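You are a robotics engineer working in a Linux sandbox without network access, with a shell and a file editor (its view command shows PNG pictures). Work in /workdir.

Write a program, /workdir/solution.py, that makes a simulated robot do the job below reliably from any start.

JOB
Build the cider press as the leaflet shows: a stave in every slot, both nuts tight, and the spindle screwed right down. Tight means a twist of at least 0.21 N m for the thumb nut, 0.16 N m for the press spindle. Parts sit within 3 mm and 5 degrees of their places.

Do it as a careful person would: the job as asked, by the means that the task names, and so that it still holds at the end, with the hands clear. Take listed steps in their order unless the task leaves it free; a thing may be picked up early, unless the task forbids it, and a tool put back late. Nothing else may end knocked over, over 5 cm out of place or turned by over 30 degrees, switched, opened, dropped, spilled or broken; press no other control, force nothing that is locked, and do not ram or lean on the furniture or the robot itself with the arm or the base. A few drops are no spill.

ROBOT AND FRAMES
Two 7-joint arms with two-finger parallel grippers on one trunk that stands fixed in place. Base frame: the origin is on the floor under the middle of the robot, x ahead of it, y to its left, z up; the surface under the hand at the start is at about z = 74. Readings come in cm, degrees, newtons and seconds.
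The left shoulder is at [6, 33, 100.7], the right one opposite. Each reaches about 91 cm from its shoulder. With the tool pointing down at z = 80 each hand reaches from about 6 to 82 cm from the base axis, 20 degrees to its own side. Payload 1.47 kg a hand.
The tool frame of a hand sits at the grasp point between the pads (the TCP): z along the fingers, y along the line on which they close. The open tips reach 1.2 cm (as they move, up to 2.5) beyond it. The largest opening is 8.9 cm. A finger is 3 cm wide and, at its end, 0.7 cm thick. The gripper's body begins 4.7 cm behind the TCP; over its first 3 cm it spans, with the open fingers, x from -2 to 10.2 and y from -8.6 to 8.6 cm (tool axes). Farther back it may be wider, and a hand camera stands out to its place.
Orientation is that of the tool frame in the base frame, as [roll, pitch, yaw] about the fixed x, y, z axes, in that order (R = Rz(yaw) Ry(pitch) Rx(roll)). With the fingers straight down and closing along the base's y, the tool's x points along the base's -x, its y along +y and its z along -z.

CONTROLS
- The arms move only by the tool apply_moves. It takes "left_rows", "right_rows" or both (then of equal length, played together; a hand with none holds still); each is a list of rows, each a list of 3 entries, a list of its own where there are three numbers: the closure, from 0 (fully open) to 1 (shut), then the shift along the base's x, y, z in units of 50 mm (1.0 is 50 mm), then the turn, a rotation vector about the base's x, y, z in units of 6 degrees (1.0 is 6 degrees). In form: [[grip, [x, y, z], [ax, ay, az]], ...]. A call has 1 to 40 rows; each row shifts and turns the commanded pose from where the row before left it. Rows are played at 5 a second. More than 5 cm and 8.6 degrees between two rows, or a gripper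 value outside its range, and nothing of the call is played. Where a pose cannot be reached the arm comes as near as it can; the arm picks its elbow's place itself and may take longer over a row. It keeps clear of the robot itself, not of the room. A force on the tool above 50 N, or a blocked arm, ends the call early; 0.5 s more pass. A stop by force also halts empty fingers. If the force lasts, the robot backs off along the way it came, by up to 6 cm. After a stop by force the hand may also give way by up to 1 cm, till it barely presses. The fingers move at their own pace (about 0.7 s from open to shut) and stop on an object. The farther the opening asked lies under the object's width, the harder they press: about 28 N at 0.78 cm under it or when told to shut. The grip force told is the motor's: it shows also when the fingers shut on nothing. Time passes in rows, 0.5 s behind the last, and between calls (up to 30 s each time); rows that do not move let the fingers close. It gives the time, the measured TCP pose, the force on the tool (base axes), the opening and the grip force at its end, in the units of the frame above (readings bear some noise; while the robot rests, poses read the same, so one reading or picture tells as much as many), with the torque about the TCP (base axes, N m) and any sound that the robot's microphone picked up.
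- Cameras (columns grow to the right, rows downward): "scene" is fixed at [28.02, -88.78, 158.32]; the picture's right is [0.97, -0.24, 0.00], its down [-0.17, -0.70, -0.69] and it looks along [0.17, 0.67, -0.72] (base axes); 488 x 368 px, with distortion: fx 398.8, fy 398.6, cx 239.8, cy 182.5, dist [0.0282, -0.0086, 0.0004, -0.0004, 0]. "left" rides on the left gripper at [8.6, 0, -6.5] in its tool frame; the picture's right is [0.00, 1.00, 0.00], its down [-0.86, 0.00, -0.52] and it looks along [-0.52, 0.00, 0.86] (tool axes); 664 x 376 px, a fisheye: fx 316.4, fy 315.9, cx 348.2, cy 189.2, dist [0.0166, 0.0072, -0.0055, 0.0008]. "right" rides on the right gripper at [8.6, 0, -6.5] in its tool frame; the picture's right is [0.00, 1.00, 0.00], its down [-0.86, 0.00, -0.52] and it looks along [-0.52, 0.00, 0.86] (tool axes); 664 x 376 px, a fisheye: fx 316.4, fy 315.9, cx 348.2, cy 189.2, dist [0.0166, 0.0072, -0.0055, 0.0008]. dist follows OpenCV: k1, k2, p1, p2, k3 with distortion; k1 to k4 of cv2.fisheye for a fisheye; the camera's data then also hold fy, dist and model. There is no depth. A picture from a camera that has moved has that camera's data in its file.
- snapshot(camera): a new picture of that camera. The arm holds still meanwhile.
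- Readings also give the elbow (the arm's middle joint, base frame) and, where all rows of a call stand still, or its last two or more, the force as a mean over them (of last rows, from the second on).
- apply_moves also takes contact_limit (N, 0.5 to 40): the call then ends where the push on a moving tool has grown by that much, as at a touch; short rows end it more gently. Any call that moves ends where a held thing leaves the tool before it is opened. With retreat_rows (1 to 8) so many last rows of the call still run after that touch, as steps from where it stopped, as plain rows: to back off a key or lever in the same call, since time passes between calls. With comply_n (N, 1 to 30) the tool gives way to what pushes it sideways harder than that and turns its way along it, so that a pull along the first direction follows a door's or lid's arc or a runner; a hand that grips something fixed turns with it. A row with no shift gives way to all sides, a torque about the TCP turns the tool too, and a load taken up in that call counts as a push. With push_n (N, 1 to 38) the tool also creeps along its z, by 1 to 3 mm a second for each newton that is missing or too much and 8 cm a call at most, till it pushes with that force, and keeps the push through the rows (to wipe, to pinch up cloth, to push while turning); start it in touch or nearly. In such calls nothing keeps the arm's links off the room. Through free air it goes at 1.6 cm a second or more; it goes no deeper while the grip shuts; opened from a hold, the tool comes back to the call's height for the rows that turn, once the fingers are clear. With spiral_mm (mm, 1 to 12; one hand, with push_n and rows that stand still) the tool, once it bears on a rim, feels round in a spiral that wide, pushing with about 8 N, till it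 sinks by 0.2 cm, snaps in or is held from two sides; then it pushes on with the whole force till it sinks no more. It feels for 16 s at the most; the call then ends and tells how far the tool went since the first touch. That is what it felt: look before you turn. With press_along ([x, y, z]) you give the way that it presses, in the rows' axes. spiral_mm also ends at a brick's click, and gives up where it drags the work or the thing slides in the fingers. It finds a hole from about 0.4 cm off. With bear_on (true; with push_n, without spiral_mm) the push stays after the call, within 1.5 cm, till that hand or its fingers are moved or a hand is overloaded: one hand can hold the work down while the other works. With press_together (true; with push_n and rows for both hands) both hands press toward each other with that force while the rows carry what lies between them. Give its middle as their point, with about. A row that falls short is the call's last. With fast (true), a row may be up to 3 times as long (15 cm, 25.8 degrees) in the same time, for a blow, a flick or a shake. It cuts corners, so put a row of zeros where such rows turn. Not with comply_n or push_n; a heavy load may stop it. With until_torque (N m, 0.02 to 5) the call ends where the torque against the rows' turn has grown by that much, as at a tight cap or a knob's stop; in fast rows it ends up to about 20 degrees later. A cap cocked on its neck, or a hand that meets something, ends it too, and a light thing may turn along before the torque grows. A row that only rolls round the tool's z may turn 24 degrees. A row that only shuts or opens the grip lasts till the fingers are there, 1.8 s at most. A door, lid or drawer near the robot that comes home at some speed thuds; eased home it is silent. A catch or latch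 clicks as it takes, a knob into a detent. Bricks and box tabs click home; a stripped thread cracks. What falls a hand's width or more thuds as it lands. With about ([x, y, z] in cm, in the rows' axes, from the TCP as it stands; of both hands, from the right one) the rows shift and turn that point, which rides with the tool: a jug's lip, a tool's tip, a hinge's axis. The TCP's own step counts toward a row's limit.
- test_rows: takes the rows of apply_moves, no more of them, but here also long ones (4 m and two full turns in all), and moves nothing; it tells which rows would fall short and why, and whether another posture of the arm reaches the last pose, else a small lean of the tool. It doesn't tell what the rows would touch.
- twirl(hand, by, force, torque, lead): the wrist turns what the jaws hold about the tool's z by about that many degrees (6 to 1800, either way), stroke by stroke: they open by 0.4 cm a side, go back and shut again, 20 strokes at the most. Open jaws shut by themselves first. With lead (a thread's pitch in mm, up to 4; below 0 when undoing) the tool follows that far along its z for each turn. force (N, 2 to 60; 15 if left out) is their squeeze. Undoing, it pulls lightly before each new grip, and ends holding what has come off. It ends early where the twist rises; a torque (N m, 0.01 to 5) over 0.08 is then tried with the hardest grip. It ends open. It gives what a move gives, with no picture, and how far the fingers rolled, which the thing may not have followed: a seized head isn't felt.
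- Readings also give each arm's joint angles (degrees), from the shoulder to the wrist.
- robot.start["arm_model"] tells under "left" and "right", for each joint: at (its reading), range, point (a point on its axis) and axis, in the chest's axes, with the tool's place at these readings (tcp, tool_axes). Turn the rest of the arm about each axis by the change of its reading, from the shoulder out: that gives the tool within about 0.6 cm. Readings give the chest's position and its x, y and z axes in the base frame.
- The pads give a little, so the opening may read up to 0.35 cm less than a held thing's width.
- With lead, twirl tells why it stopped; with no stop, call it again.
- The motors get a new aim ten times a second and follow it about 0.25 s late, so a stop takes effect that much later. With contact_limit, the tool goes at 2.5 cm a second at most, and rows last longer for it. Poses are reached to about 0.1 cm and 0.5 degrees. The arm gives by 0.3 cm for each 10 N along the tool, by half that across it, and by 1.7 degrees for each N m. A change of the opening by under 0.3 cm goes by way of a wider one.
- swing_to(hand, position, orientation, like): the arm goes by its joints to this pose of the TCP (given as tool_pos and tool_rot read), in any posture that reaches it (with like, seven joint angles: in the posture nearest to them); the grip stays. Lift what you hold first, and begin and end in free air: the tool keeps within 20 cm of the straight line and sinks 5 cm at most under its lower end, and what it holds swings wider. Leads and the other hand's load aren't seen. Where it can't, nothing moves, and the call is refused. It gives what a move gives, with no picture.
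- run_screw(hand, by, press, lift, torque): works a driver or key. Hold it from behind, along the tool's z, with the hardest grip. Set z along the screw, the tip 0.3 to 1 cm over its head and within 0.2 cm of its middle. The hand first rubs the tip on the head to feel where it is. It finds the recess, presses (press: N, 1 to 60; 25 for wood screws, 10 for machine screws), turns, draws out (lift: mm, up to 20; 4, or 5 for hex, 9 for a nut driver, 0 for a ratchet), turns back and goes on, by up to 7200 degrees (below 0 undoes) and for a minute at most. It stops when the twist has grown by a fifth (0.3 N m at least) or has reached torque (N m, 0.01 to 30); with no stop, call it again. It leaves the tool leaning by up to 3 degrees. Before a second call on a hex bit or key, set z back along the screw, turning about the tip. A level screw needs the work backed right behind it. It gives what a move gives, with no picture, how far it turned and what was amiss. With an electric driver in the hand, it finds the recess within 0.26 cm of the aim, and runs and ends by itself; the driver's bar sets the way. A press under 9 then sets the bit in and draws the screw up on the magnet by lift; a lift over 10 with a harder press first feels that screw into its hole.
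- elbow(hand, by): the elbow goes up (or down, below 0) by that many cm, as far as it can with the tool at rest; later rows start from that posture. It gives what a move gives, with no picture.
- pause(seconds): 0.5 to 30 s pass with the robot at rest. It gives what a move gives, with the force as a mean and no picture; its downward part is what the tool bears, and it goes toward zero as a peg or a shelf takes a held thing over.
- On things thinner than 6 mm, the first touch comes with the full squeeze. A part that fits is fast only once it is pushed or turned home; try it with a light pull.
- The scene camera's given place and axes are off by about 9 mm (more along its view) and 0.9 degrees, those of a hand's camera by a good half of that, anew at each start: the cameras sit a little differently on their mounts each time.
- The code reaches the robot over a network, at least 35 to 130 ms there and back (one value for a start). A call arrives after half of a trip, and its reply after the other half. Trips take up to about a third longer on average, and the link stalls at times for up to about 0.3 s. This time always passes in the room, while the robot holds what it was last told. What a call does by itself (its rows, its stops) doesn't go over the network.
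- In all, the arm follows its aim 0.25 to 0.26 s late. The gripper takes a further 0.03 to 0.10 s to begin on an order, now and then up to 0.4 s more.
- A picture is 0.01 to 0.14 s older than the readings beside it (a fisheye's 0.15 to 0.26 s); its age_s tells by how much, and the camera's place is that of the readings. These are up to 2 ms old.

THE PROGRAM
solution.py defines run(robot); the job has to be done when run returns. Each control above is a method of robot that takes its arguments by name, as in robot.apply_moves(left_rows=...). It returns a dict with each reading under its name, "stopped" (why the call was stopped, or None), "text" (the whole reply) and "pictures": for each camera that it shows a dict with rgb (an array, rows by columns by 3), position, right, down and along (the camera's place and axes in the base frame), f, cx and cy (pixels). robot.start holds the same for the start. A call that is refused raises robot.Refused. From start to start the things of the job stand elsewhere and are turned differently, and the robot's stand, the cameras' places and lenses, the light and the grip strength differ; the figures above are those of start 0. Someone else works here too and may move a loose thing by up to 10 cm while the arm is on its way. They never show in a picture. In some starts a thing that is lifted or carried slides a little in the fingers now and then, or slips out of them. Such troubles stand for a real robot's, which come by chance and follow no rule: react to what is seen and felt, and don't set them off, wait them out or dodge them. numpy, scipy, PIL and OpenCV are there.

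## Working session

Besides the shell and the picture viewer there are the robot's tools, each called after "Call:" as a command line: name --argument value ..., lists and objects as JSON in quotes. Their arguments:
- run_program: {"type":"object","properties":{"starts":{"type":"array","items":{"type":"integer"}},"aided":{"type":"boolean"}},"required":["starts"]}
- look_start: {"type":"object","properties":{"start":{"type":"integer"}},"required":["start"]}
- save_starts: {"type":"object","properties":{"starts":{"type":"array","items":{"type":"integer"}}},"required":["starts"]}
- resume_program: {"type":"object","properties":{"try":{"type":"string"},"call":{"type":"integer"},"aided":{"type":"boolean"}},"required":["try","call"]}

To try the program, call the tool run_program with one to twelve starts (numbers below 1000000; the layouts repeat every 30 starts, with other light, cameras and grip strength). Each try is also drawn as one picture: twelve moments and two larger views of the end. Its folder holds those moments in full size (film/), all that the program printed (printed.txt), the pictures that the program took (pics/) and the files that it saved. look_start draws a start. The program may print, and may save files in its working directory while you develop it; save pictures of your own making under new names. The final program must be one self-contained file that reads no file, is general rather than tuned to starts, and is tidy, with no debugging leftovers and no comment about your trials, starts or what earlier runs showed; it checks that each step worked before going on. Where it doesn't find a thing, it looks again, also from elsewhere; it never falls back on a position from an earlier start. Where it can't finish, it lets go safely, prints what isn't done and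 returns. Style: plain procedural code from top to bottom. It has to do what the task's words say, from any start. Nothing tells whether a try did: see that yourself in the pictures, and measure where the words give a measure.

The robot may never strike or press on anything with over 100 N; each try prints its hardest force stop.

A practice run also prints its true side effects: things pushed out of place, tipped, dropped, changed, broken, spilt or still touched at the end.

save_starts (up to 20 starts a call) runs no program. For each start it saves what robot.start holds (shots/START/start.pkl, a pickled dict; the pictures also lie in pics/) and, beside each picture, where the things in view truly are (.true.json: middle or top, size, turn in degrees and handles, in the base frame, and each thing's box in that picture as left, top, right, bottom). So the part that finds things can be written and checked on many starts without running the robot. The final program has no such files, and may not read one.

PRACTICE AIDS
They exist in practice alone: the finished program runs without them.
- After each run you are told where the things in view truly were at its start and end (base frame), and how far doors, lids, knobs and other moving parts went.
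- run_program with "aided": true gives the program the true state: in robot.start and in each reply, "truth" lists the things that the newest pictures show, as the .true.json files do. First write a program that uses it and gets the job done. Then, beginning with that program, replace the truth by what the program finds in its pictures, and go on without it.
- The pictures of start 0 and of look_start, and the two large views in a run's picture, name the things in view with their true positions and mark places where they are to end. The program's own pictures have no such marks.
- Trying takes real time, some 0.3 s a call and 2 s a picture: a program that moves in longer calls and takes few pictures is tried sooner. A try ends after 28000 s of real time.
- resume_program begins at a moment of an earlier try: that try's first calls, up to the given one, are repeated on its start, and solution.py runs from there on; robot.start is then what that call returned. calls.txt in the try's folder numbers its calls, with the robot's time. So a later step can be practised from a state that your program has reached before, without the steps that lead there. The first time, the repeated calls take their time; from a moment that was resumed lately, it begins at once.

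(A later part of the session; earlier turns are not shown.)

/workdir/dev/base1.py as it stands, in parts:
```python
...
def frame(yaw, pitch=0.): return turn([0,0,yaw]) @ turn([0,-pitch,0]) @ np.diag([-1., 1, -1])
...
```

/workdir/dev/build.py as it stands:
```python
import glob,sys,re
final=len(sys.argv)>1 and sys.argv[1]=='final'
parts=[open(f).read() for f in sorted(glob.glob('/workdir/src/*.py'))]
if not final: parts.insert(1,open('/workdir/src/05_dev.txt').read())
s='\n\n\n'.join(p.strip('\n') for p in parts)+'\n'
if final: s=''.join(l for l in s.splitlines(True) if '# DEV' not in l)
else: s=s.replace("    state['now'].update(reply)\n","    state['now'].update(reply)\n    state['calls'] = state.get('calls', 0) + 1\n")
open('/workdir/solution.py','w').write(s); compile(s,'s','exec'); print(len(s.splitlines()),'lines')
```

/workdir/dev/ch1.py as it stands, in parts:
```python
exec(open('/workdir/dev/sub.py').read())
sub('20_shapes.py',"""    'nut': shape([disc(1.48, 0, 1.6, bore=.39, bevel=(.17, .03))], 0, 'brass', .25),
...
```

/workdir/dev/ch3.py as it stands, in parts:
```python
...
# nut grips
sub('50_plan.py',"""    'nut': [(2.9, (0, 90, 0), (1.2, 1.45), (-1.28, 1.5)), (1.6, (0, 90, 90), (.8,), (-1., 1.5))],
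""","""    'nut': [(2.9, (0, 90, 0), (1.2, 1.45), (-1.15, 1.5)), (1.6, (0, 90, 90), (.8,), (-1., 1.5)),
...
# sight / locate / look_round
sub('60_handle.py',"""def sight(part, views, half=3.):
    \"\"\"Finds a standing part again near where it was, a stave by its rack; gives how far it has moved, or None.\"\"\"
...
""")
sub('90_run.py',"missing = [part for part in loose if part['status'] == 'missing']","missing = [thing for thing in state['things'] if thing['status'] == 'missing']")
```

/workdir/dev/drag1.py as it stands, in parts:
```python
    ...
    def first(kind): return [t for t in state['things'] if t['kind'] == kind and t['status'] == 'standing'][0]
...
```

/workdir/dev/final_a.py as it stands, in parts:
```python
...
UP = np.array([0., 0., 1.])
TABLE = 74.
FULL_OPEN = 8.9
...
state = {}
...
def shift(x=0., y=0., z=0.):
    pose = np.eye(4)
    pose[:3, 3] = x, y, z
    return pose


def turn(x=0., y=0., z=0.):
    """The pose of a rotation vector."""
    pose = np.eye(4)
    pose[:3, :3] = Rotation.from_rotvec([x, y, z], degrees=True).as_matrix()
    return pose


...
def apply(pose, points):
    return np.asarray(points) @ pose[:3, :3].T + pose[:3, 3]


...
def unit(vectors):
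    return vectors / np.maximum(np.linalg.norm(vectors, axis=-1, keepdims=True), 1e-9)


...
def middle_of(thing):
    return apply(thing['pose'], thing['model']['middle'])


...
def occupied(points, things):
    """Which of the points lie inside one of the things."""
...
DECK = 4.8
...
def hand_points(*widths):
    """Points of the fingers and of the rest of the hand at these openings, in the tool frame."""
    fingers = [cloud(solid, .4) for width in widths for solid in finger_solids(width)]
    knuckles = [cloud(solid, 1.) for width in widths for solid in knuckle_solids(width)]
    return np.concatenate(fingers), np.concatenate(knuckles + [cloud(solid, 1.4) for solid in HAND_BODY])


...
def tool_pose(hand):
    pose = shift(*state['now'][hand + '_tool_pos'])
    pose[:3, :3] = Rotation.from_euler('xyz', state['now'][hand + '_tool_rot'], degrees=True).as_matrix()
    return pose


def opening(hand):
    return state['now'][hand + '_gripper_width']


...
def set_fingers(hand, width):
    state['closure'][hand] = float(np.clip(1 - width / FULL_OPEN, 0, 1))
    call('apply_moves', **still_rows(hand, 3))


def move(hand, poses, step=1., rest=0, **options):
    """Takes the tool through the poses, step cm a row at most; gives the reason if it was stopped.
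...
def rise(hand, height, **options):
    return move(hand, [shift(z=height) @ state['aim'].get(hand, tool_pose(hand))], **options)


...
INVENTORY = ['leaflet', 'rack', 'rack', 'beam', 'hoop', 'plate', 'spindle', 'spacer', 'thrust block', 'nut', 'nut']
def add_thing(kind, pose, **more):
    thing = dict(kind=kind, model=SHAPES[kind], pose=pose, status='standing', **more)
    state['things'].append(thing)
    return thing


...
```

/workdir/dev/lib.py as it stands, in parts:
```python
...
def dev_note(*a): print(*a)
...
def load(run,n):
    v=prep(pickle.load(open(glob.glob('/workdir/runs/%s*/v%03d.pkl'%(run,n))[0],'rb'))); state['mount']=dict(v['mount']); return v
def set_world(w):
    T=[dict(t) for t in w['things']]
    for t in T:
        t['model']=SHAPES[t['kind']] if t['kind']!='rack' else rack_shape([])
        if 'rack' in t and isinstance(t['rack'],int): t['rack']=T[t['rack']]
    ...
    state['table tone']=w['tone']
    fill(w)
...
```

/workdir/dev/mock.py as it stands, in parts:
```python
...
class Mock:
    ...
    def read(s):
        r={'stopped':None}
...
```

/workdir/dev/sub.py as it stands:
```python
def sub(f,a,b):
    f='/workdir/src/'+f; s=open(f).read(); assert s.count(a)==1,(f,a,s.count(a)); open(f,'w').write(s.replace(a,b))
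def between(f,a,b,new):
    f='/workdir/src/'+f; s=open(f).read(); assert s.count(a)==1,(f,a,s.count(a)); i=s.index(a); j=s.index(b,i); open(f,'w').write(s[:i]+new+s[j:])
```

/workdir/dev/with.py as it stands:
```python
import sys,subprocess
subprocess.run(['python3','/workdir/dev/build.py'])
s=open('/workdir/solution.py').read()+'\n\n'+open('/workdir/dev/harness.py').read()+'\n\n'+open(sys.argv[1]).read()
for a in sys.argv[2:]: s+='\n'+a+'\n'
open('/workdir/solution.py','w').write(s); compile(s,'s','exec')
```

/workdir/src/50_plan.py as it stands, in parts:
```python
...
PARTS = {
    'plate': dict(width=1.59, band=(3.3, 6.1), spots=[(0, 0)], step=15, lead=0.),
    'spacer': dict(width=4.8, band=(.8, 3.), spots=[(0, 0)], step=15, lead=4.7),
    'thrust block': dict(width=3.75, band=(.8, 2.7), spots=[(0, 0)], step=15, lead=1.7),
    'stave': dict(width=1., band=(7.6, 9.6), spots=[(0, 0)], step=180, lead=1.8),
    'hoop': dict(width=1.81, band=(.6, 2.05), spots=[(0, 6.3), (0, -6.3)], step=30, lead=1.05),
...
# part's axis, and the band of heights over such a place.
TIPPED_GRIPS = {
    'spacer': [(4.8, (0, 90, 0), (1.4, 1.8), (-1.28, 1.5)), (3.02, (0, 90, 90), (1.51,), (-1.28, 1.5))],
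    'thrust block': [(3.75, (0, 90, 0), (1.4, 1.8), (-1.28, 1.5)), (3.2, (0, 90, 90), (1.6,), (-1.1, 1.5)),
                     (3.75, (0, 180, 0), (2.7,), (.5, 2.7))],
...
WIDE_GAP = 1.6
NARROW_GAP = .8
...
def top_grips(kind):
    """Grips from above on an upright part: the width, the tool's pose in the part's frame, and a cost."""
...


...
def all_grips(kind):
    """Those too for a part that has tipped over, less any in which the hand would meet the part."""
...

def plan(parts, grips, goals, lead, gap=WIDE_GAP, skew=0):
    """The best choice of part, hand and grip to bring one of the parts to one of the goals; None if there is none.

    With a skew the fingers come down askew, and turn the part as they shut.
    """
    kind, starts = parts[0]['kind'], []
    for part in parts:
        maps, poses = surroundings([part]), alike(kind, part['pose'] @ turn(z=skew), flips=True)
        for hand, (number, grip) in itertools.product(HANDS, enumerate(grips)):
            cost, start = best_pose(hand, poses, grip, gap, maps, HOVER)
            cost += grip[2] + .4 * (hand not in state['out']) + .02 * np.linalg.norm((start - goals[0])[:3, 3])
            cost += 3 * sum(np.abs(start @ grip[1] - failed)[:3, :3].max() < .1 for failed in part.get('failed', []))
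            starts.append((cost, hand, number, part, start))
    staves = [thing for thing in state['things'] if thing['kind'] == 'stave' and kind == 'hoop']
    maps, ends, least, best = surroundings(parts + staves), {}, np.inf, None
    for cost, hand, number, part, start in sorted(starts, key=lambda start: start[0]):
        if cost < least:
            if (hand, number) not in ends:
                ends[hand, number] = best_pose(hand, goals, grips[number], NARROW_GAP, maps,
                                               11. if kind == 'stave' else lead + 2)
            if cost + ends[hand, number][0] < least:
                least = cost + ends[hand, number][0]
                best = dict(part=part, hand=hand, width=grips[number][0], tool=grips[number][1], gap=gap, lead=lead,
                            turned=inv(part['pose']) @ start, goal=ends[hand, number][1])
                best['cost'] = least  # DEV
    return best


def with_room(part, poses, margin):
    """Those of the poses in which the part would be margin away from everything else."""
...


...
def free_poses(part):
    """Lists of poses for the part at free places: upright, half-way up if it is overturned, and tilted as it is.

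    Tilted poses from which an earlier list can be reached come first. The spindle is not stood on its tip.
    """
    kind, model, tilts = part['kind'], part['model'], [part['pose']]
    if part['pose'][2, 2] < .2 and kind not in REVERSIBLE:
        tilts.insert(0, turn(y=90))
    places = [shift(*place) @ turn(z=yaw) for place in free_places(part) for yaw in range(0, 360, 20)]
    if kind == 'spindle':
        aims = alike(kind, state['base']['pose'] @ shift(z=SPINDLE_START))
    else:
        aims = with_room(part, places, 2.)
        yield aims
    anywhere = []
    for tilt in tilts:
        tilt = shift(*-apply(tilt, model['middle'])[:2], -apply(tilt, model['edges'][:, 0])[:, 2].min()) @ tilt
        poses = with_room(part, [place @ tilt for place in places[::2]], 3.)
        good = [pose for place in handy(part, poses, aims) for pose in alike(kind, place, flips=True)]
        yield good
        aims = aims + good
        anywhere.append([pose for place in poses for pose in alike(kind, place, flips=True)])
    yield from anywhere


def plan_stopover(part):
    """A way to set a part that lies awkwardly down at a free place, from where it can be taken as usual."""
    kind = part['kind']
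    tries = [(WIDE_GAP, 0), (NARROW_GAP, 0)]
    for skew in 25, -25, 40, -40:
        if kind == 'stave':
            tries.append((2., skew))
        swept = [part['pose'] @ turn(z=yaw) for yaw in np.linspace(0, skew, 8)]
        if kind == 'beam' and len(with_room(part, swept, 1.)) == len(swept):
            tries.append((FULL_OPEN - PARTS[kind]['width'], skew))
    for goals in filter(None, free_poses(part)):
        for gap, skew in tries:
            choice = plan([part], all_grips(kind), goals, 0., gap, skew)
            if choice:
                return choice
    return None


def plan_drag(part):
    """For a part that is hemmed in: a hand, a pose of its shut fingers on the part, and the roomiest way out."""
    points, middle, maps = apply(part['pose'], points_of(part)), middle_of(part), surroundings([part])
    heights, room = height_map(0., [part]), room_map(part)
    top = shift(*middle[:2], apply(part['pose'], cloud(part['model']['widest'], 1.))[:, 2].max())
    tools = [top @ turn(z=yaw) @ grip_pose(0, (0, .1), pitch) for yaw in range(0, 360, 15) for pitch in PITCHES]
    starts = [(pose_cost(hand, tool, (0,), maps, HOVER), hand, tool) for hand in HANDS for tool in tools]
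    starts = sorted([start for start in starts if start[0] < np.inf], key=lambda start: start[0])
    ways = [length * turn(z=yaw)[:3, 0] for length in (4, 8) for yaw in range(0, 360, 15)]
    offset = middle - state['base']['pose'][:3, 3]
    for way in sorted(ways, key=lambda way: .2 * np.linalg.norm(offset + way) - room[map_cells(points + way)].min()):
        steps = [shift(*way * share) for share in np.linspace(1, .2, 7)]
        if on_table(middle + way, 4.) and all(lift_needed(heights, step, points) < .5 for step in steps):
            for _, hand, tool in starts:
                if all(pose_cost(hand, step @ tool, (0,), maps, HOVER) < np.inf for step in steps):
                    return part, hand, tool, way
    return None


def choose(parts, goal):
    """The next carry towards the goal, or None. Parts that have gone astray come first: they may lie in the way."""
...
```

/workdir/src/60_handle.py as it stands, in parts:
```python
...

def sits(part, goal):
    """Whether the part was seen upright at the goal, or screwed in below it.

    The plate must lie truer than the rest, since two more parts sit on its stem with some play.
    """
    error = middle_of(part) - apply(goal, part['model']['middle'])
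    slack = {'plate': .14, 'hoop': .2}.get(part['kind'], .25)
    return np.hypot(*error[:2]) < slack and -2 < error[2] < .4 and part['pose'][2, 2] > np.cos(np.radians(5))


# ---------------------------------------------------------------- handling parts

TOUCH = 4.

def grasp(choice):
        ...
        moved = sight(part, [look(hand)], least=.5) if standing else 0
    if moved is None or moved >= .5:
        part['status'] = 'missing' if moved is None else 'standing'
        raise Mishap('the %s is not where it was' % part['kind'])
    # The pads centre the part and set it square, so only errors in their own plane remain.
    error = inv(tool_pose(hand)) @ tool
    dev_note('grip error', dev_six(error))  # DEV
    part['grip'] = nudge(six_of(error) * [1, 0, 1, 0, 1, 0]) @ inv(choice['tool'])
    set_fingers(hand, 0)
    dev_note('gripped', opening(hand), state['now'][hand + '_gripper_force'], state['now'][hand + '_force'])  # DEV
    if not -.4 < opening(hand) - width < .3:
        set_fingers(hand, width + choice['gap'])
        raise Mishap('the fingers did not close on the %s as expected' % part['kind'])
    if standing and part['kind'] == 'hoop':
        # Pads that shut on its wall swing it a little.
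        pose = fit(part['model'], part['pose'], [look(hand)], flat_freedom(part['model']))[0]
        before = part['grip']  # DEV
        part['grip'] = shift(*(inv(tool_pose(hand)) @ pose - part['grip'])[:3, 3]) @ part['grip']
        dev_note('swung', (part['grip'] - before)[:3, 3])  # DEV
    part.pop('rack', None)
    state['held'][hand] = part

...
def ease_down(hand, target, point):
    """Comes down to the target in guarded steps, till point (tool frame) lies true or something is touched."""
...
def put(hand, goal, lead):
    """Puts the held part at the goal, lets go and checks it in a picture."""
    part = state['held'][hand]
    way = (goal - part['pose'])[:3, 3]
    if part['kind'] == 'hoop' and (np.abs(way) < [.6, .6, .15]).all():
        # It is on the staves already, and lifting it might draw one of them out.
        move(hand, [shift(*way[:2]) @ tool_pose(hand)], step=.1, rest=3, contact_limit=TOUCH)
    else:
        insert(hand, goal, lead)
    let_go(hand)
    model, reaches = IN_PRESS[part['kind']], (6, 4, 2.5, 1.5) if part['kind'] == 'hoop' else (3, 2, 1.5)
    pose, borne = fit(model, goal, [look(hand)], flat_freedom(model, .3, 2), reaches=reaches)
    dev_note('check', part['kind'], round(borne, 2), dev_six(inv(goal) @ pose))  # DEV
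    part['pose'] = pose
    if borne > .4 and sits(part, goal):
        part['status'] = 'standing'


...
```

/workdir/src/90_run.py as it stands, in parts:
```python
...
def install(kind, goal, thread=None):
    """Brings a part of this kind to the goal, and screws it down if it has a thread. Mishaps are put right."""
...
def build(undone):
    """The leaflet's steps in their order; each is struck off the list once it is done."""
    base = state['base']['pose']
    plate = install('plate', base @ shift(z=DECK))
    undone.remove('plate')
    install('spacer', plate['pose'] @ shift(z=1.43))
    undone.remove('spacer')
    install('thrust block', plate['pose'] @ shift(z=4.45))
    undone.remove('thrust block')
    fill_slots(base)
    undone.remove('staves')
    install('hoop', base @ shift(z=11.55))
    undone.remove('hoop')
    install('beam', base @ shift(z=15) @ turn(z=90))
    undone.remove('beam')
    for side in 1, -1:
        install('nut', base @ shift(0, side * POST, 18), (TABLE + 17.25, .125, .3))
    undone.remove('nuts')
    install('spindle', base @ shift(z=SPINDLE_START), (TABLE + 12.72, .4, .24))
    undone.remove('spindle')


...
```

View /workdir/runs/037_start407/film.png

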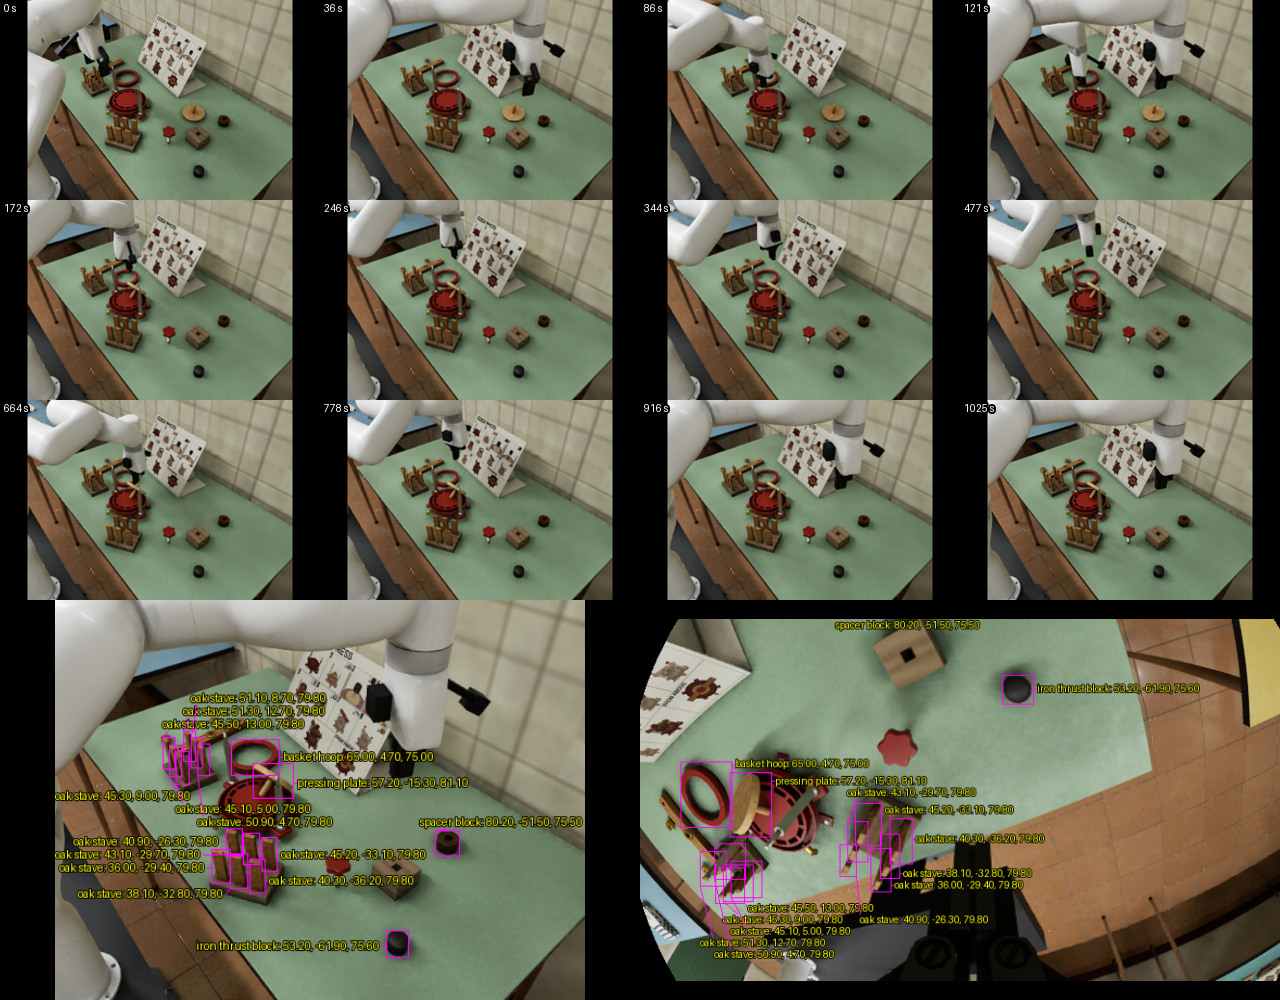

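```bash
cd /workdir && cp -r src src_a && cat > /tmp/e.py <<'EOF'
exec(open('/workdir/dev/sub.py').read())
sub('50_plan.py','''TIPPED_GRIPS = {
''','''TIPPED_GRIPS = {
    'plate': [(1.43, (0, 90, 90), (.715,), (2.6, 5.2))],
''')
sub('50_plan.py','gap=WIDE_GAP, skew=0):','gap=WIDE_GAP, skew=shift()):')
sub('50_plan.py',"With a skew the fingers come down askew, and turn the part as they shut.","With a skew, a pose in the part's frame, the fingers come down askew and turn the part as they shut.")
sub('50_plan.py',"part['pose'] @ turn(z=skew), flips=True)","part['pose'] @ skew, flips=True)")
sub('50_plan.py','''    Tilted poses from which an earlier list can be reached come first. The spindle is not stood on its tip.
''','''    Tilted poses from which an earlier list can be reached come first. The spindle is not stood on its tip, and the
    plate is tilted only so that it sinks flat when it is let go.
''')
sub('50_plan.py','''        yield aims
    anywhere = []
''','''        yield aims
    if kind == 'plate':
        yield [aim @ shift(-5.1) @ turn(y=-70) @ shift(5.1) for aim in aims]
        return
    anywhere = []
''')
between('50_plan.py','def plan_stopover(part):','def plan_drag(','''def on_edge(plate):
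    """The turn about its raised rim that sets an overturned plate on edge, in its own frame."""
    up = plate['pose'][2, :3]
    raised = unit(up * [1, 1, 0])
    pivot = plate['model']['middle'] + 3.2 * raised
    return shift(*pivot) @ turn(*np.degrees(np.arcsin(up[2])) * np.cross(raised, UP)) @ shift(*-pivot)


def plan_stopover(part):
    """A way to set a part that lies awkwardly down at a free place, from where it can be taken as usual."""
    kind = part['kind']
    tries = [(WIDE_GAP, shift()), (NARROW_GAP, shift())]
    if kind == 'plate' and abs(part['pose'][2, 2]) < .85:
        tries.append((4.8, on_edge(part)))
    for angle in 25, -25, 40, -40:
        if kind == 'stave':
            tries.append((2., turn(z=angle)))
        swept = [part['pose'] @ turn(z=yaw) for yaw in np.linspace(0, angle, 8)]
        if kind == 'beam' and len(with_room(part, swept, 1.)) == len(swept):
            tries.append((FULL_OPEN - PARTS[kind]['width'], turn(z=angle)))
    for goals in filter(None, free_poses(part)):
        for gap, skew in tries:
            choice = plan([part], all_grips(kind), goals, 0., gap, skew)
            if choice:
                return choice
    return None


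''')
sub('60_handle.py','''    set_fingers(hand, 0)
    dev_note('gripped',''','''    set_fingers(hand, 0)
    if abs(choice['turned'][2, 2]) < .99:
        # A part that the pads are to tilt can swing round only as it is lifted.
        dev_note('cocked', opening(hand), state['now'][hand + '_force'])  # DEV
        rise(hand, 3., step=.4, rest=3)
    dev_note('gripped',''')
between('60_handle.py','def sits(part, goal):','\n\n# ---------------------------------------------------------------- handling','''def sits(part, goal):
    """Whether the part was seen upright at the goal, or screwed in below it.

    Parts that no slot, stud or thread centres must be seen to lie truer than the rest.
    """
    error = middle_of(part) - apply(goal, part['model']['middle'])
    slack = {'plate': .13, 'spacer': .13, 'thrust block': .13, 'hoop': .16}.get(part['kind'], .25)
    return np.hypot(*error[:2]) < slack and -2 < error[2] < .4 and part['pose'][2, 2] > np.cos(np.radians(5))
''')
sub('60_handle.py','''        move(hand, [shift(*way[:2]) @ tool_pose(hand)], step=.1, rest=3, contact_limit=TOUCH)
''','''        ease_down(hand, shift(*way[:2]) @ tool_pose(hand), part['grip'][:3, 3])
''')
sub('90_run.py','''    install('spacer', plate['pose'] @ shift(z=1.43))
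''','''    # Parts that go on the stem draw the plate with them, so they are aimed between it and the middle of the base.
    axis = shift(*(plate['pose'] - base)[:2, 3] / 2) @ base
    install('spacer', axis @ shift(z=DECK + 1.43))
''')
sub('90_run.py',"plate['pose'] @ shift(z=4.45)","axis @ shift(z=DECK + 4.45)")
EOF
python3 /tmp/e.py; cat > /tmp/t.py <<'EOF'
exec(open('/workdir/dev/lib.py').read())
rng=np.random.default_rng(1)
for r in ('036_start378','034_start356','034_start358','032_start317'):
    w=pickle.load(open('runs/%s/world.pkl'%r,'rb')); set_world(w)
    p=[t for t in state['things'] if t['kind']=='plate'][0]; home=p['pose']; p['status']='astray'
    b=state['base']['pose']
    for where,z in ((home[:3,3],TABLE),(b[:3,3],TABLE+DECK)):
      for yaw in rng.uniform(0,360,3):
        T=turn(z=yaw)@turn(y=133.5); T=shift(*(where-apply(T,p['model']['middle']))[:2],z-apply(T,p['model']['edges'][:,0])[:,2].min())@T
        p['pose']=T; t0=time.time()
        c=choose([p],b@shift(z=DECK))
        print(r,round(z),round(yaw),'%.0fs'%(time.time()-t0), c and (c['hand'],round(c['cost'],1),c['width'],c['gap'],round(c['turned'][2,2],2),(T@c['turned']@c['tool'])[2,:4],(c['goal']@c['tool'])[2,:4],c['goal'][:3,3],
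           occupied(np.concatenate([apply(shift(z=h)@T@c['turned']@c['tool'],np.concatenate(hand_points(c['width']+c['gap']-.6))) for h in np.arange(0,5,.3)]),[p]).sum()))
EOF
python3 /tmp/t.py
```

```text
036_start378 74 184 1s ('left', 4.6, 1.59, 4.8, 0.73, array([ 0.81,  0.  , -0.59, 78.86]), array([-0.59,  0.  , -0.81, 80.2 ]), array([58.,  6., 74.]), 0)
036_start378 74 342 1s ('left', 3.7, 1.43, 4.8, 0.73, array([ 0.09, -0.  , -1.  , 82.89]), array([ 0.32,  0.34, -0.88, 84.17]), array([56.32,  3.09, 78.79]), 0)
036_start378 74 52 1s ('left', 8.8, 1.59, 4.8, 0.73, array([-0.53,  0.26, -0.81, 79.21]), array([ 0.84,  0.  , -0.54, 79.92]), array([58.,  6., 74.]), 0)
036_start378 79 342 0s ('right', 5.8, 1.59, 4.8, 0.73, array([-0.71,  0.  , -0.71, 83.83]), array([ 0.71,  0.  , -0.71, 80.13]), array([ 58., -28.,  74.]), 0)
036_start378 79 112 1s ('left', 3.7, 1.43, 4.8, 0.73, array([ 0.09, -0.  , -1.  , 87.69]), array([ 0.32,  0.34, -0.88, 84.17]), array([ 24.85, -15.15,  78.79]), 0)
036_start378 79 152 1s ('right', 5.2, 1.59, 4.8, 0.73, array([ 0.81, -0.  , -0.59, 83.66]), array([-0.59,  0.  , -0.81, 80.2 ]), array([ 58., -28.,  74.]), 0)
034_start356 74 298 0s ('right', 9.0, 1.59, 4.8, 0.73, array([ 0.78,  0.26, -0.57, 78.81]), array([-0.59,  0.  , -0.81, 80.2 ]), array([ 40., -48.,  74.]), 0)
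034_start356 74 147 1s ('left', 3.9, 1.43, 4.8, 0.73, array([ 0.09, -0.  , -1.  , 82.89]), array([ 0.32,  0.34, -0.88, 84.17]), array([55.42, 26.7 , 78.79]), 0)
034_start356 74 198 1s ('left', 3.8, 1.43, 4.8, 0.73, array([ 0.09, -0.  , -1.  , 82.89]), array([ 0.32,  0.34, -0.88, 84.17]), array([55.42, 26.7 , 78.79]), 0)
034_start356 79 10 1s ('left', 4.4, 1.43, 4.8, 0.73, array([ 0.09, -0.  , -1.  , 87.44]), array([-0.16,  0.34, -0.93, 84.04]), array([55.42, 26.7 , 78.79]), 0)
034_start356 79 271 1s ('left', 4.1, 1.43, 4.8, 0.73, array([-0.26, -0.  , -0.97, 87.12]), array([ 0.  ,  0.34, -0.94, 83.83]), array([55.42, 26.7 , 78.79]), 0)
034_start356 79 194 1s ('left', 5.0, 1.59, 4.8, 0.73, array([ 0.81,  0.  , -0.59, 83.66]), array([-0.59,  0.  , -0.81, 80.2 ]), array([56., 30., 74.]), 0)
034_start358 74 119 1s ('left', 4.5, 1.43, 4.8, 0.73, array([-0.17, -0.  , -0.98, 82.55]), array([ 0.32,  0.34, -0.88, 84.17]), array([ 61.42, -25.3 ,  78.79]), 0)
034_start358 74 284 0s ('right', 7.0, 1.59, 4.8, 0.73, array([ 0.78,  0.26, -0.57, 78.81]), array([-0.59,  0.  , -0.81, 80.2 ]), array([ 62., -22.,  74.]), 0)
034_start358 74 109 0s ('left', 7.7, 1.59, 4.8, 0.73, array([ 0.78,  0.26, -0.57, 78.81]), array([-0.59,  0.  , -0.81, 80.2 ]), array([ 62., -22.,  74.]), 0)
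034_start358 79 163 0s ('right', 6.6, 1.59, 4.8, 0.73, array([-0.71,  0.  , -0.71, 83.83]), array([ 0.71,  0.  , -0.71, 80.13]), array([ 70., -18.,  74.]), 0)
034_start358 79 48 0s ('left', 11.1, 1.59, 4.8, 0.73, array([-0.85,  0.26, -0.45, 83.33]), array([ 0.47,  0.  , -0.88, 80.21]), array([ 62., -22.,  74.]), 0)
034_start358 79 145 0s ('right', 7.5, 1.59, 4.8, 0.73, array([ 0.78, -0.26, -0.57, 83.61]), array([-0.59,  0.  , -0.81, 80.2 ]), array([ 62., -22.,  74.]), 0)
032_start317 74 73 1s None
032_start317 74 94 0s ('right', 10.4, 1.59, 4.8, 0.73, array([-0.68,  0.26, -0.68, 78.98]), array([ 0.71,  0.  , -0.71, 80.13]), array([40., 24., 74.]), 0)
032_start317 74 270 1s ('right', 5.1, 1.43, 4.8, 0.73, array([ 0.09, -0.  , -1.  , 82.89]), array([ 0.32,  0.34, -0.88, 84.17]), array([42.57, 21.84, 78.79]), 0)
032_start317 79 101 1s ('left', 4.5, 1.43, 4.8, 0.73, array([-0.09, -0.  , -1.  , 87.44]), array([ 0.16,  0.34, -0.93, 84.04]), array([38.32, 21.09, 78.79]), 0)
032_start317 79 175 0s ('left', 5.2, 1.59, 4.8, 0.73, array([ 0.81, -0.  , -0.59, 83.66]), array([-0.59,  0.  , -0.81, 80.2 ]), array([40., 24., 74.]), 0)
032_start317 79 353 0s ('right', 9.2, 1.59, 4.8, 0.73, array([-0.53, -0.26, -0.81, 84.01]), array([ 0.84,  0.  , -0.54, 79.92]), array([40., 24., 74.]), 0)
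```

```bash
cd /workdir && cat > /tmp/e.py <<'EOF'
exec(open('/workdir/dev/sub.py').read())
between('50_plan.py','def plan_stopover(part):','def plan_drag(','''def plan_stopover(part):
    """A way to set a part that lies awkwardly down at a free place, from where it can be taken as usual."""
    kind, grips = part['kind'], all_grips(part['kind'])
    tries = [(grips, WIDE_GAP, shift()), (grips, NARROW_GAP, shift())]
    if kind == 'plate' and abs(part['pose'][2, 2]) < .85:
        tries.append((grips[len(top_grips(kind)):], 4.8, on_edge(part)))
    for angle in 25, -25, 40, -40:
        if kind == 'stave':
            tries.append((grips, 2., turn(z=angle)))
        swept = [part['pose'] @ turn(z=yaw) for yaw in np.linspace(0, angle, 8)]
        if kind == 'beam' and len(with_room(part, swept, 1.)) == len(swept):
            tries.append((grips, FULL_OPEN - PARTS[kind]['width'], turn(z=angle)))
    for goals in filter(None, free_poses(part)):
        for some_grips, gap, skew in tries:
            choice = plan([part], some_grips, goals, 0., gap, skew)
            if choice:
                return choice
    return None


''')
EOF
python3 /tmp/e.py; python3 /tmp/t.py | cut -c1-150; sed -n '80,86p' runs/037_start407/calls.txt
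cat > dev/over1.py <<'EOF'
# resume 037_start407 at the slip; survey is redone there, the plate is then searched for
def build(undone):
    base = state['base']['pose']
    p = add_thing('plate', base @ shift(z=DECK + 3)); p.update(status='missing', origin=p['pose'])
    plate = install('plate', base @ shift(z=DECK))
    axis = shift(*(plate['pose'] - base)[:2, 3] / 2) @ base
    install('spacer', axis @ shift(z=DECK + 1.43))
    install('thrust block', axis @ shift(z=DECK + 4.45))
INVENTORY.remove('plate')
_sits = sits
def sits(part, goal):
    return _sits(part, goal) and (part['kind'] == 'plate' or part.get('carries', 0) > 1)
_carry = carry
def carry(choice):
    choice['part']['carries'] = choice['part'].get('carries', 0) + 1
    _carry(choice)
def dev_side_view(): pass
EOF
python3 dev/with.py dev/over1.py
```

```text
036_start378 74 184 1s ('left', 3.4, 1.43, 4.8, 0.73, array([ 0.09, -0.  , -1.  , 82.89]), array([ 0.32,  0.34, -0.88, 84.17]), array([56.32,  3.09, 7
036_start378 74 342 1s ('left', 3.7, 1.43, 4.8, 0.73, array([ 0.09, -0.  , -1.  , 82.89]), array([ 0.32,  0.34, -0.88, 84.17]), array([56.32,  3.09, 7
036_start378 74 52 1s ('right', 3.9, 1.43, 4.8, 0.73, array([ 0.09, -0.  , -1.  , 82.89]), array([ 0.32,  0.34, -0.88, 84.17]), array([59.68,  3.09, 7
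036_start378 79 342 1s ('left', 3.7, 1.43, 4.8, 0.73, array([ 0.09, -0.  , -1.  , 87.69]), array([ 0.32,  0.34, -0.88, 84.17]), array([ 24.85, -15.15,
036_start378 79 112 1s ('left', 3.7, 1.43, 4.8, 0.73, array([ 0.09, -0.  , -1.  , 87.69]), array([ 0.32,  0.34, -0.88, 84.17]), array([ 24.85, -15.15,
036_start378 79 152 1s ('left', 3.5, 1.43, 4.8, 0.73, array([ 0.09, -0.  , -1.  , 87.69]), array([ 0.32,  0.34, -0.88, 84.17]), array([ 24.85, -15.15,
034_start356 74 298 1s ('left', 4.1, 1.43, 4.8, 0.73, array([ 0.09, -0.  , -1.  , 82.64]), array([-0.16,  0.34, -0.93, 84.04]), array([55.42, 26.7 , 7
034_start356 74 147 1s ('left', 3.9, 1.43, 4.8, 0.73, array([ 0.09, -0.  , -1.  , 82.89]), array([ 0.32,  0.34, -0.88, 84.17]), array([55.42, 26.7 , 7
034_start356 74 198 1s ('left', 3.8, 1.43, 4.8, 0.73, array([ 0.09, -0.  , -1.  , 82.89]), array([ 0.32,  0.34, -0.88, 84.17]), array([55.42, 26.7 , 7
034_start356 79 10 1s ('left', 4.4, 1.43, 4.8, 0.73, array([ 0.09, -0.  , -1.  , 87.44]), array([-0.16,  0.34, -0.93, 84.04]), array([55.42, 26.7 , 78
034_start356 79 271 1s ('left', 4.1, 1.43, 4.8, 0.73, array([-0.26, -0.  , -0.97, 87.12]), array([ 0.  ,  0.34, -0.94, 83.83]), array([55.42, 26.7 , 7
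034_start356 79 194 1s ('left', 4.0, 1.43, 4.8, 0.73, array([ 0.09, -0.  , -1.  , 87.44]), array([-0.16,  0.34, -0.93, 84.04]), array([55.42, 26.7 , 7
034_start358 74 119 1s ('left', 4.5, 1.43, 4.8, 0.73, array([-0.17, -0.  , -0.98, 82.55]), array([ 0.32,  0.34, -0.88, 84.17]), array([ 61.42, -25.3 ,
034_start358 74 284 1s ('right', 4.3, 1.43, 4.8, 0.73, array([ 0.26, -0.  , -0.97, 82.32]), array([ 0.  ,  0.34, -0.94, 83.83]), array([ 62.58, -25.3 
034_start358 74 109 1s ('left', 4.6, 1.43, 4.8, 0.73, array([-0.17, -0.  , -0.98, 82.55]), array([ 0.32,  0.34, -0.88, 84.17]), array([ 61.42, -25.3 ,
034_start358 79 163 1s ('left', 3.6, 1.43, 4.8, 0.73, array([ 0.09, -0.  , -1.  , 87.69]), array([ 0.32,  0.34, -0.88, 84.17]), array([ 61.42, -25.3 ,
034_start358 79 48 1s ('right', 4.1, 1.43, 4.8, 0.73, array([ 0.09, -0.  , -1.  , 87.69]), array([ 0.32,  0.34, -0.88, 84.17]), array([ 62.58, -25.3 ,
034_start358 79 145 1s ('left', 3.7, 1.43, 4.8, 0.73, array([ 0.09, -0.  , -1.  , 87.69]), array([ 0.32,  0.34, -0.88, 84.17]), array([ 61.42, -25.3 ,
032_start317 74 73 1s None
032_start317 74 94 1s None
032_start317 74 270 1s ('right', 5.1, 1.43, 4.8, 0.73, array([ 0.09, -0.  , -1.  , 82.89]), array([ 0.32,  0.34, -0.88, 84.17]), array([42.57, 21.84, 
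032_start317 79 101 1s ('left', 4.5, 1.43, 4.8, 0.73, array([-0.09, -0.  , -1.  , 87.44]), array([ 0.16,  0.34, -0.93, 84.04]), array([38.32, 21.09, 7
032_start317 79 175 1s ('left', 4.2, 1.43, 4.8, 0.73, array([ 0.09, -0.  , -1.  , 87.44]), array([-0.16,  0.34, -0.93, 84.04]), array([39.42, 20.7 , 7
032_start317 79 353 1s ('right', 4.7, 1.43, 4.8, 0.73, array([ 0.09, -0.  , -1.  , 87.44]), array([-0.16,  0.34, -0.93, 84.04]), array([ 38.32, -52.91
80 160.0 s apply_moves
81 161.3 s apply_moves
82 164.8 s apply_moves
83 165.7 s apply_moves
84 166.9 s apply_moves
85 168.3 s apply_moves
86 172.1 s apply_moves
1715 lines
```

Call:
resume_program --try "037_start407" --call 87

```text
start 407: the program ran to its end; ended at 743 s after 318 calls; force stops 0; side effects: none; picture: runs/038_start407/film.png
truly, at the start (base frame, cm): oak stave middle [45.5, 13.0, 79.8], turned -92.0 degrees; oak stave middle [45.3, 9.0, 79.8], turned -92.0 degrees; oak stave middle [45.1, 5.0, 79.8], turned -92.0 degrees; oak stave middle [51.3, 12.7, 79.8], turned -92.0 degrees; oak stave middle [51.1, 8.7, 79.8], turned -92.0 degrees; oak stave middle [50.9, 4.7, 79.8], turned -92.0 degrees; oak stave middle [36.0, -29.4, 79.8], turned -58.0 degrees; oak stave middle [38.1, -32.8, 79.8], turned -58.0 degrees; oak stave middle [40.3, -36.2, 79.8], turned -58.0 degrees; oak stave middle [40.9, -26.3, 79.8], turned -58.0 degrees; oak stave middle [43.1, -29.7, 79.8], turned -58.0 degrees; oak stave middle [45.2, -33.1, 79.8], turned -58.0 degrees; pressing plate middle [74.0, -38.9, 77.0], turned 20.0 degrees; spacer block middle [80.2, -51.5, 75.5], turned -26.0 degrees; iron thrust block middle [53.2, -61.9, 75.6], turned -79.0 degrees; basket hoop middle [65.0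, 4.7, 75.0], turned 24.0 degrees
truly, at the end (base frame, cm): oak stave middle [45.5, 13.0, 79.8], turned -92.0 degrees; oak stave middle [45.3, 9.0, 79.8], turned -92.0 degrees; oak stave middle [45.1, 5.0, 79.8], turned -92.0 degrees; oak stave middle [51.3, 12.7, 79.8], turned -92.0 degrees; oak stave middle [51.1, 8.7, 79.8], turned -92.0 degrees; oak stave middle [50.9, 4.7, 79.8], turned -92.0 degrees; oak stave middle [36.0, -29.4, 79.8], turned -58.0 degrees; oak stave middle [38.1, -32.8, 79.8], turned -58.0 degrees; oak stave middle [40.3, -36.2, 79.8], turned -58.0 degrees; oak stave middle [40.9, -26.3, 79.8], turned -58.0 degrees; oak stave middle [43.1, -29.7, 79.8], turned -58.0 degrees; oak stave middle [45.2, -33.1, 79.8], turned -58.0 degrees; pressing plate middle [53.5, -15.1, 81.8], turned 148.0 degrees; spacer block middle [53.6, -15.0, 81.7], turned -163.0 degrees; iron thrust block middle [53.5, -15.0, 84.8], turned -39.0 degrees; basket hoop middle [65.0, 4.7, 75.0], turned 24.0 degrees
Trying again, as the plate has slipped out of the fingers.
The press is built.
```

```bash
cd /workdir; grep 'cocked\|gripped\|DRAW\|DRAG\|tipped\|stopped\|MISHAP\|locate\|PLAN\|check\|slide\|pushed' runs/038_start407/log.txt | cut -c1-170; grep -B1 'check' runs/038_start407/log.txt | grep picture
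```

```text
[116 370s] locate plate 0.57 [ 59.06 -14.98  82.47] tilt 127.3
[132 393s] locate plate 0.57 [ 59.16 -14.95  82.57] tilt 126.7
[132 393s] PLAN plate right 4.2 1.43 4.8 lead 0.0 leans [1, 28] [ 71.42 -39.3   78.79  48.43 -57.71  69.16]
[138 410s] cocked 2.24 [2.2, 0.6, 5.3]
[139 413s] gripped 1.4 27.8 [0.0, -0.7, 0.2]
[141 418s] MISHAP the plate has slipped out of the fingers
[142 418s] stopped stopped in row 1 (right hand): the held thing left the tool; the commanded pose is now the measured one
[159 442s] locate plate 0.78 [ 68.03 -38.63  78.3 ] tilt 135.9
[159 442s] PLAN plate right 4.3 1.43 4.8 lead 0.0 leans [2, 22] [ 38.32 -52.91  78.79  36.47 -63.17  52.08]
[165 461s] cocked 2.61 [0.2, 1.2, 7.6]
[166 464s] gripped 1.4 27.2 [-0.5, -0.6, -0.9]
[172 474s] stopped 
[173 476s] stopped 
[173 476s] slide 0.75 [0.0, -0.8, -0.2] [0.0, 0.03, 0.04]
[176 479s] check plate 0.1 [ 0.    0.02 -0.   -0.   -0.    0.  ]
[193 504s] locate plate 0.93 [ 39.03 -50.38  74.7 ] tilt 0.6
[193 504s] PLAN plate right 1.3 1.59 1.6 lead 0.0 leans [1, 0] [  53.51  -15.01   78.8    -0.     -0.   -165.02]
[199 521s] gripped 1.6 27.3 [0.1, 0.4, -0.3]
[205 534s] stopped 
[205 534s] slide 0.01 [1.2, -0.5, -0.1] [0.06, 0.0, -0.02]
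[208 538s] check plate 0.71 [-0.02  0.07  0.    0.    0.   -0.  ]
[208 538s] PLAN spacer right 2.9 4.8 1.6 lead 4.7 leans [28, 28] [ 53.53 -15.04  80.23   0.     0.   179.98]
[217 554s] gripped 4.72 27.9 [0.2, -0.5, 0.0]
[224 574s] stopped 
[224 574s] slide -0.02 [-0.2, -0.5, 0.2] [-0.02, 0.01, 0.02]
[227 578s] check spacer 0.61 [0.09 0.08 0.   0.   0.   0.  ]
[245 603s] locate spacer 0.78 [ 53.49 -15.12  81.73] tilt 179.9
[245 603s] PLAN spacer right 0.4 4.8 1.6 lead 4.7 leans [10, 10] [  53.53  -15.04   80.23   -0.     -0.   -150.02]
[251 620s] gripped 4.77 27.6 [-0.9, -0.1, -0.8]
[258 637s] stopped 
[258 637s] slide 0.01 [-0.1, -0.4, 1.3] [0.02, 0.03, 0.02]
[261 640s] check spacer 0.63 [-0.02  0.    0.    0.    0.   -0.  ]
[261 640s] PLAN thrust block right 1.0 3.75 1.6 lead 1.7 leans [0, 0] [  53.53  -15.04   83.25   -0.     -0.   -165.02]
[270 657s] gripped 3.77 28.1 [-0.3, -0.4, 0.2]
[278 674s] stopped 
[278 674s] slide -0.05 [0.0, -0.3, -1.5] [0.03, -0.01, -0.01]
[281 677s] check thrust block 0.62 [-0.09  0.13  0.    0.    0.   -0.  ]
[299 703s] locate thrust block 0.76 [ 53.63 -15.13  84.38] tilt 0.8
[299 703s] PLAN thrust block right 0.0 3.75 1.6 lead 1.7 leans [1, 0] [  53.53  -15.04   83.25   -0.     -0.   -165.02]
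[305 720s] gripped 3.76 28.2 [-0.2, 0.3, -0.5]
[311 731s] stopped 
[311 731s] slide -0.13 [0.2, -0.2, -1.8] [0.03, 0.03, -0.01]
[314 735s] check thrust block 0.69 [-0.04 -0.04  0.    0.    0.   -0.  ]
[176 479s] picture 42
[208 538s] picture 48
[227 578s] picture 51
[261 640s] picture 57
[281 677s] picture 60
[314 735s] picture 66
```

```bash
cd /workdir; cat dev/drop3.py; for d in runs/029_*; do echo $d $(tail -1 $d/calls.txt); done
```

```text
_travel, _install, _locate = travel, install, locate
_log = []
def travel(hand, target):
    part = state['held'].get(hand)
    if part and not part.get('dropped'):
        part['dropped'] = True
        if _rng.random() < CHANCE.get(part['kind'], CHANCE['*']):
            dev_drop(hand, route(hand, target), _rng.uniform(*SPAN), 2.7)
            set_fingers(hand, 0)
    _travel(hand, target)
def install(kind, goal, thread=None):
    if kind in SKIP: return dict(pose=goal)
    try:
        return _install(kind, goal, thread if SCREW else None)
    except Trouble as e:
        dev_note('GAVE UP', e); print('GAVE UP', e)
        for t in state['things']:
            if t['status'] in ('missing', 'astray'): t['status'] = 'installed'
        return dict(pose=goal)
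_run = run
def run(robot):
    global _rng
    _rng = np.random.default_rng(int(abs(sum(robot.start['left_joint angles']) * 10 + sum(robot.start['right_force']) * 1000)))
    _run(robot)
def dev_side_view(): pass
SKIP = (); SCREW = True; SPAN = (.05, .9)
runs/029_start180 318 700.4 s swing_to
runs/029_start181 413 849.6 s swing_to
runs/029_start182 400 815.6 s swing_to
runs/029_start198 1273 2114.6 s swing_to
runs/029_start199 528 1131.0 s swing_to
runs/029_start201 551 1145.4 s swing_to
runs/029_start203 616 1258.1 s swing_to
runs/029_start204 964 1881.8 s swing_to
runs/029_start205 563 1114.5 s swing_to
runs/029_start206 483 982.2 s swing_to
runs/029_start207 271 566.1 s snapshot
runs/029_start209 560 1228.8 s swing_to
```

```bash
cd /workdir && python3 dev/with.py dev/drop3.py "SKIP=('hoop',); SCREW=False; CHANCE={'*': .7, 'plate': 1., 'nut': .5}; SPAN=(.3,.95)" "def fill_slots(base): pass"
```

```text
1715 lines
```

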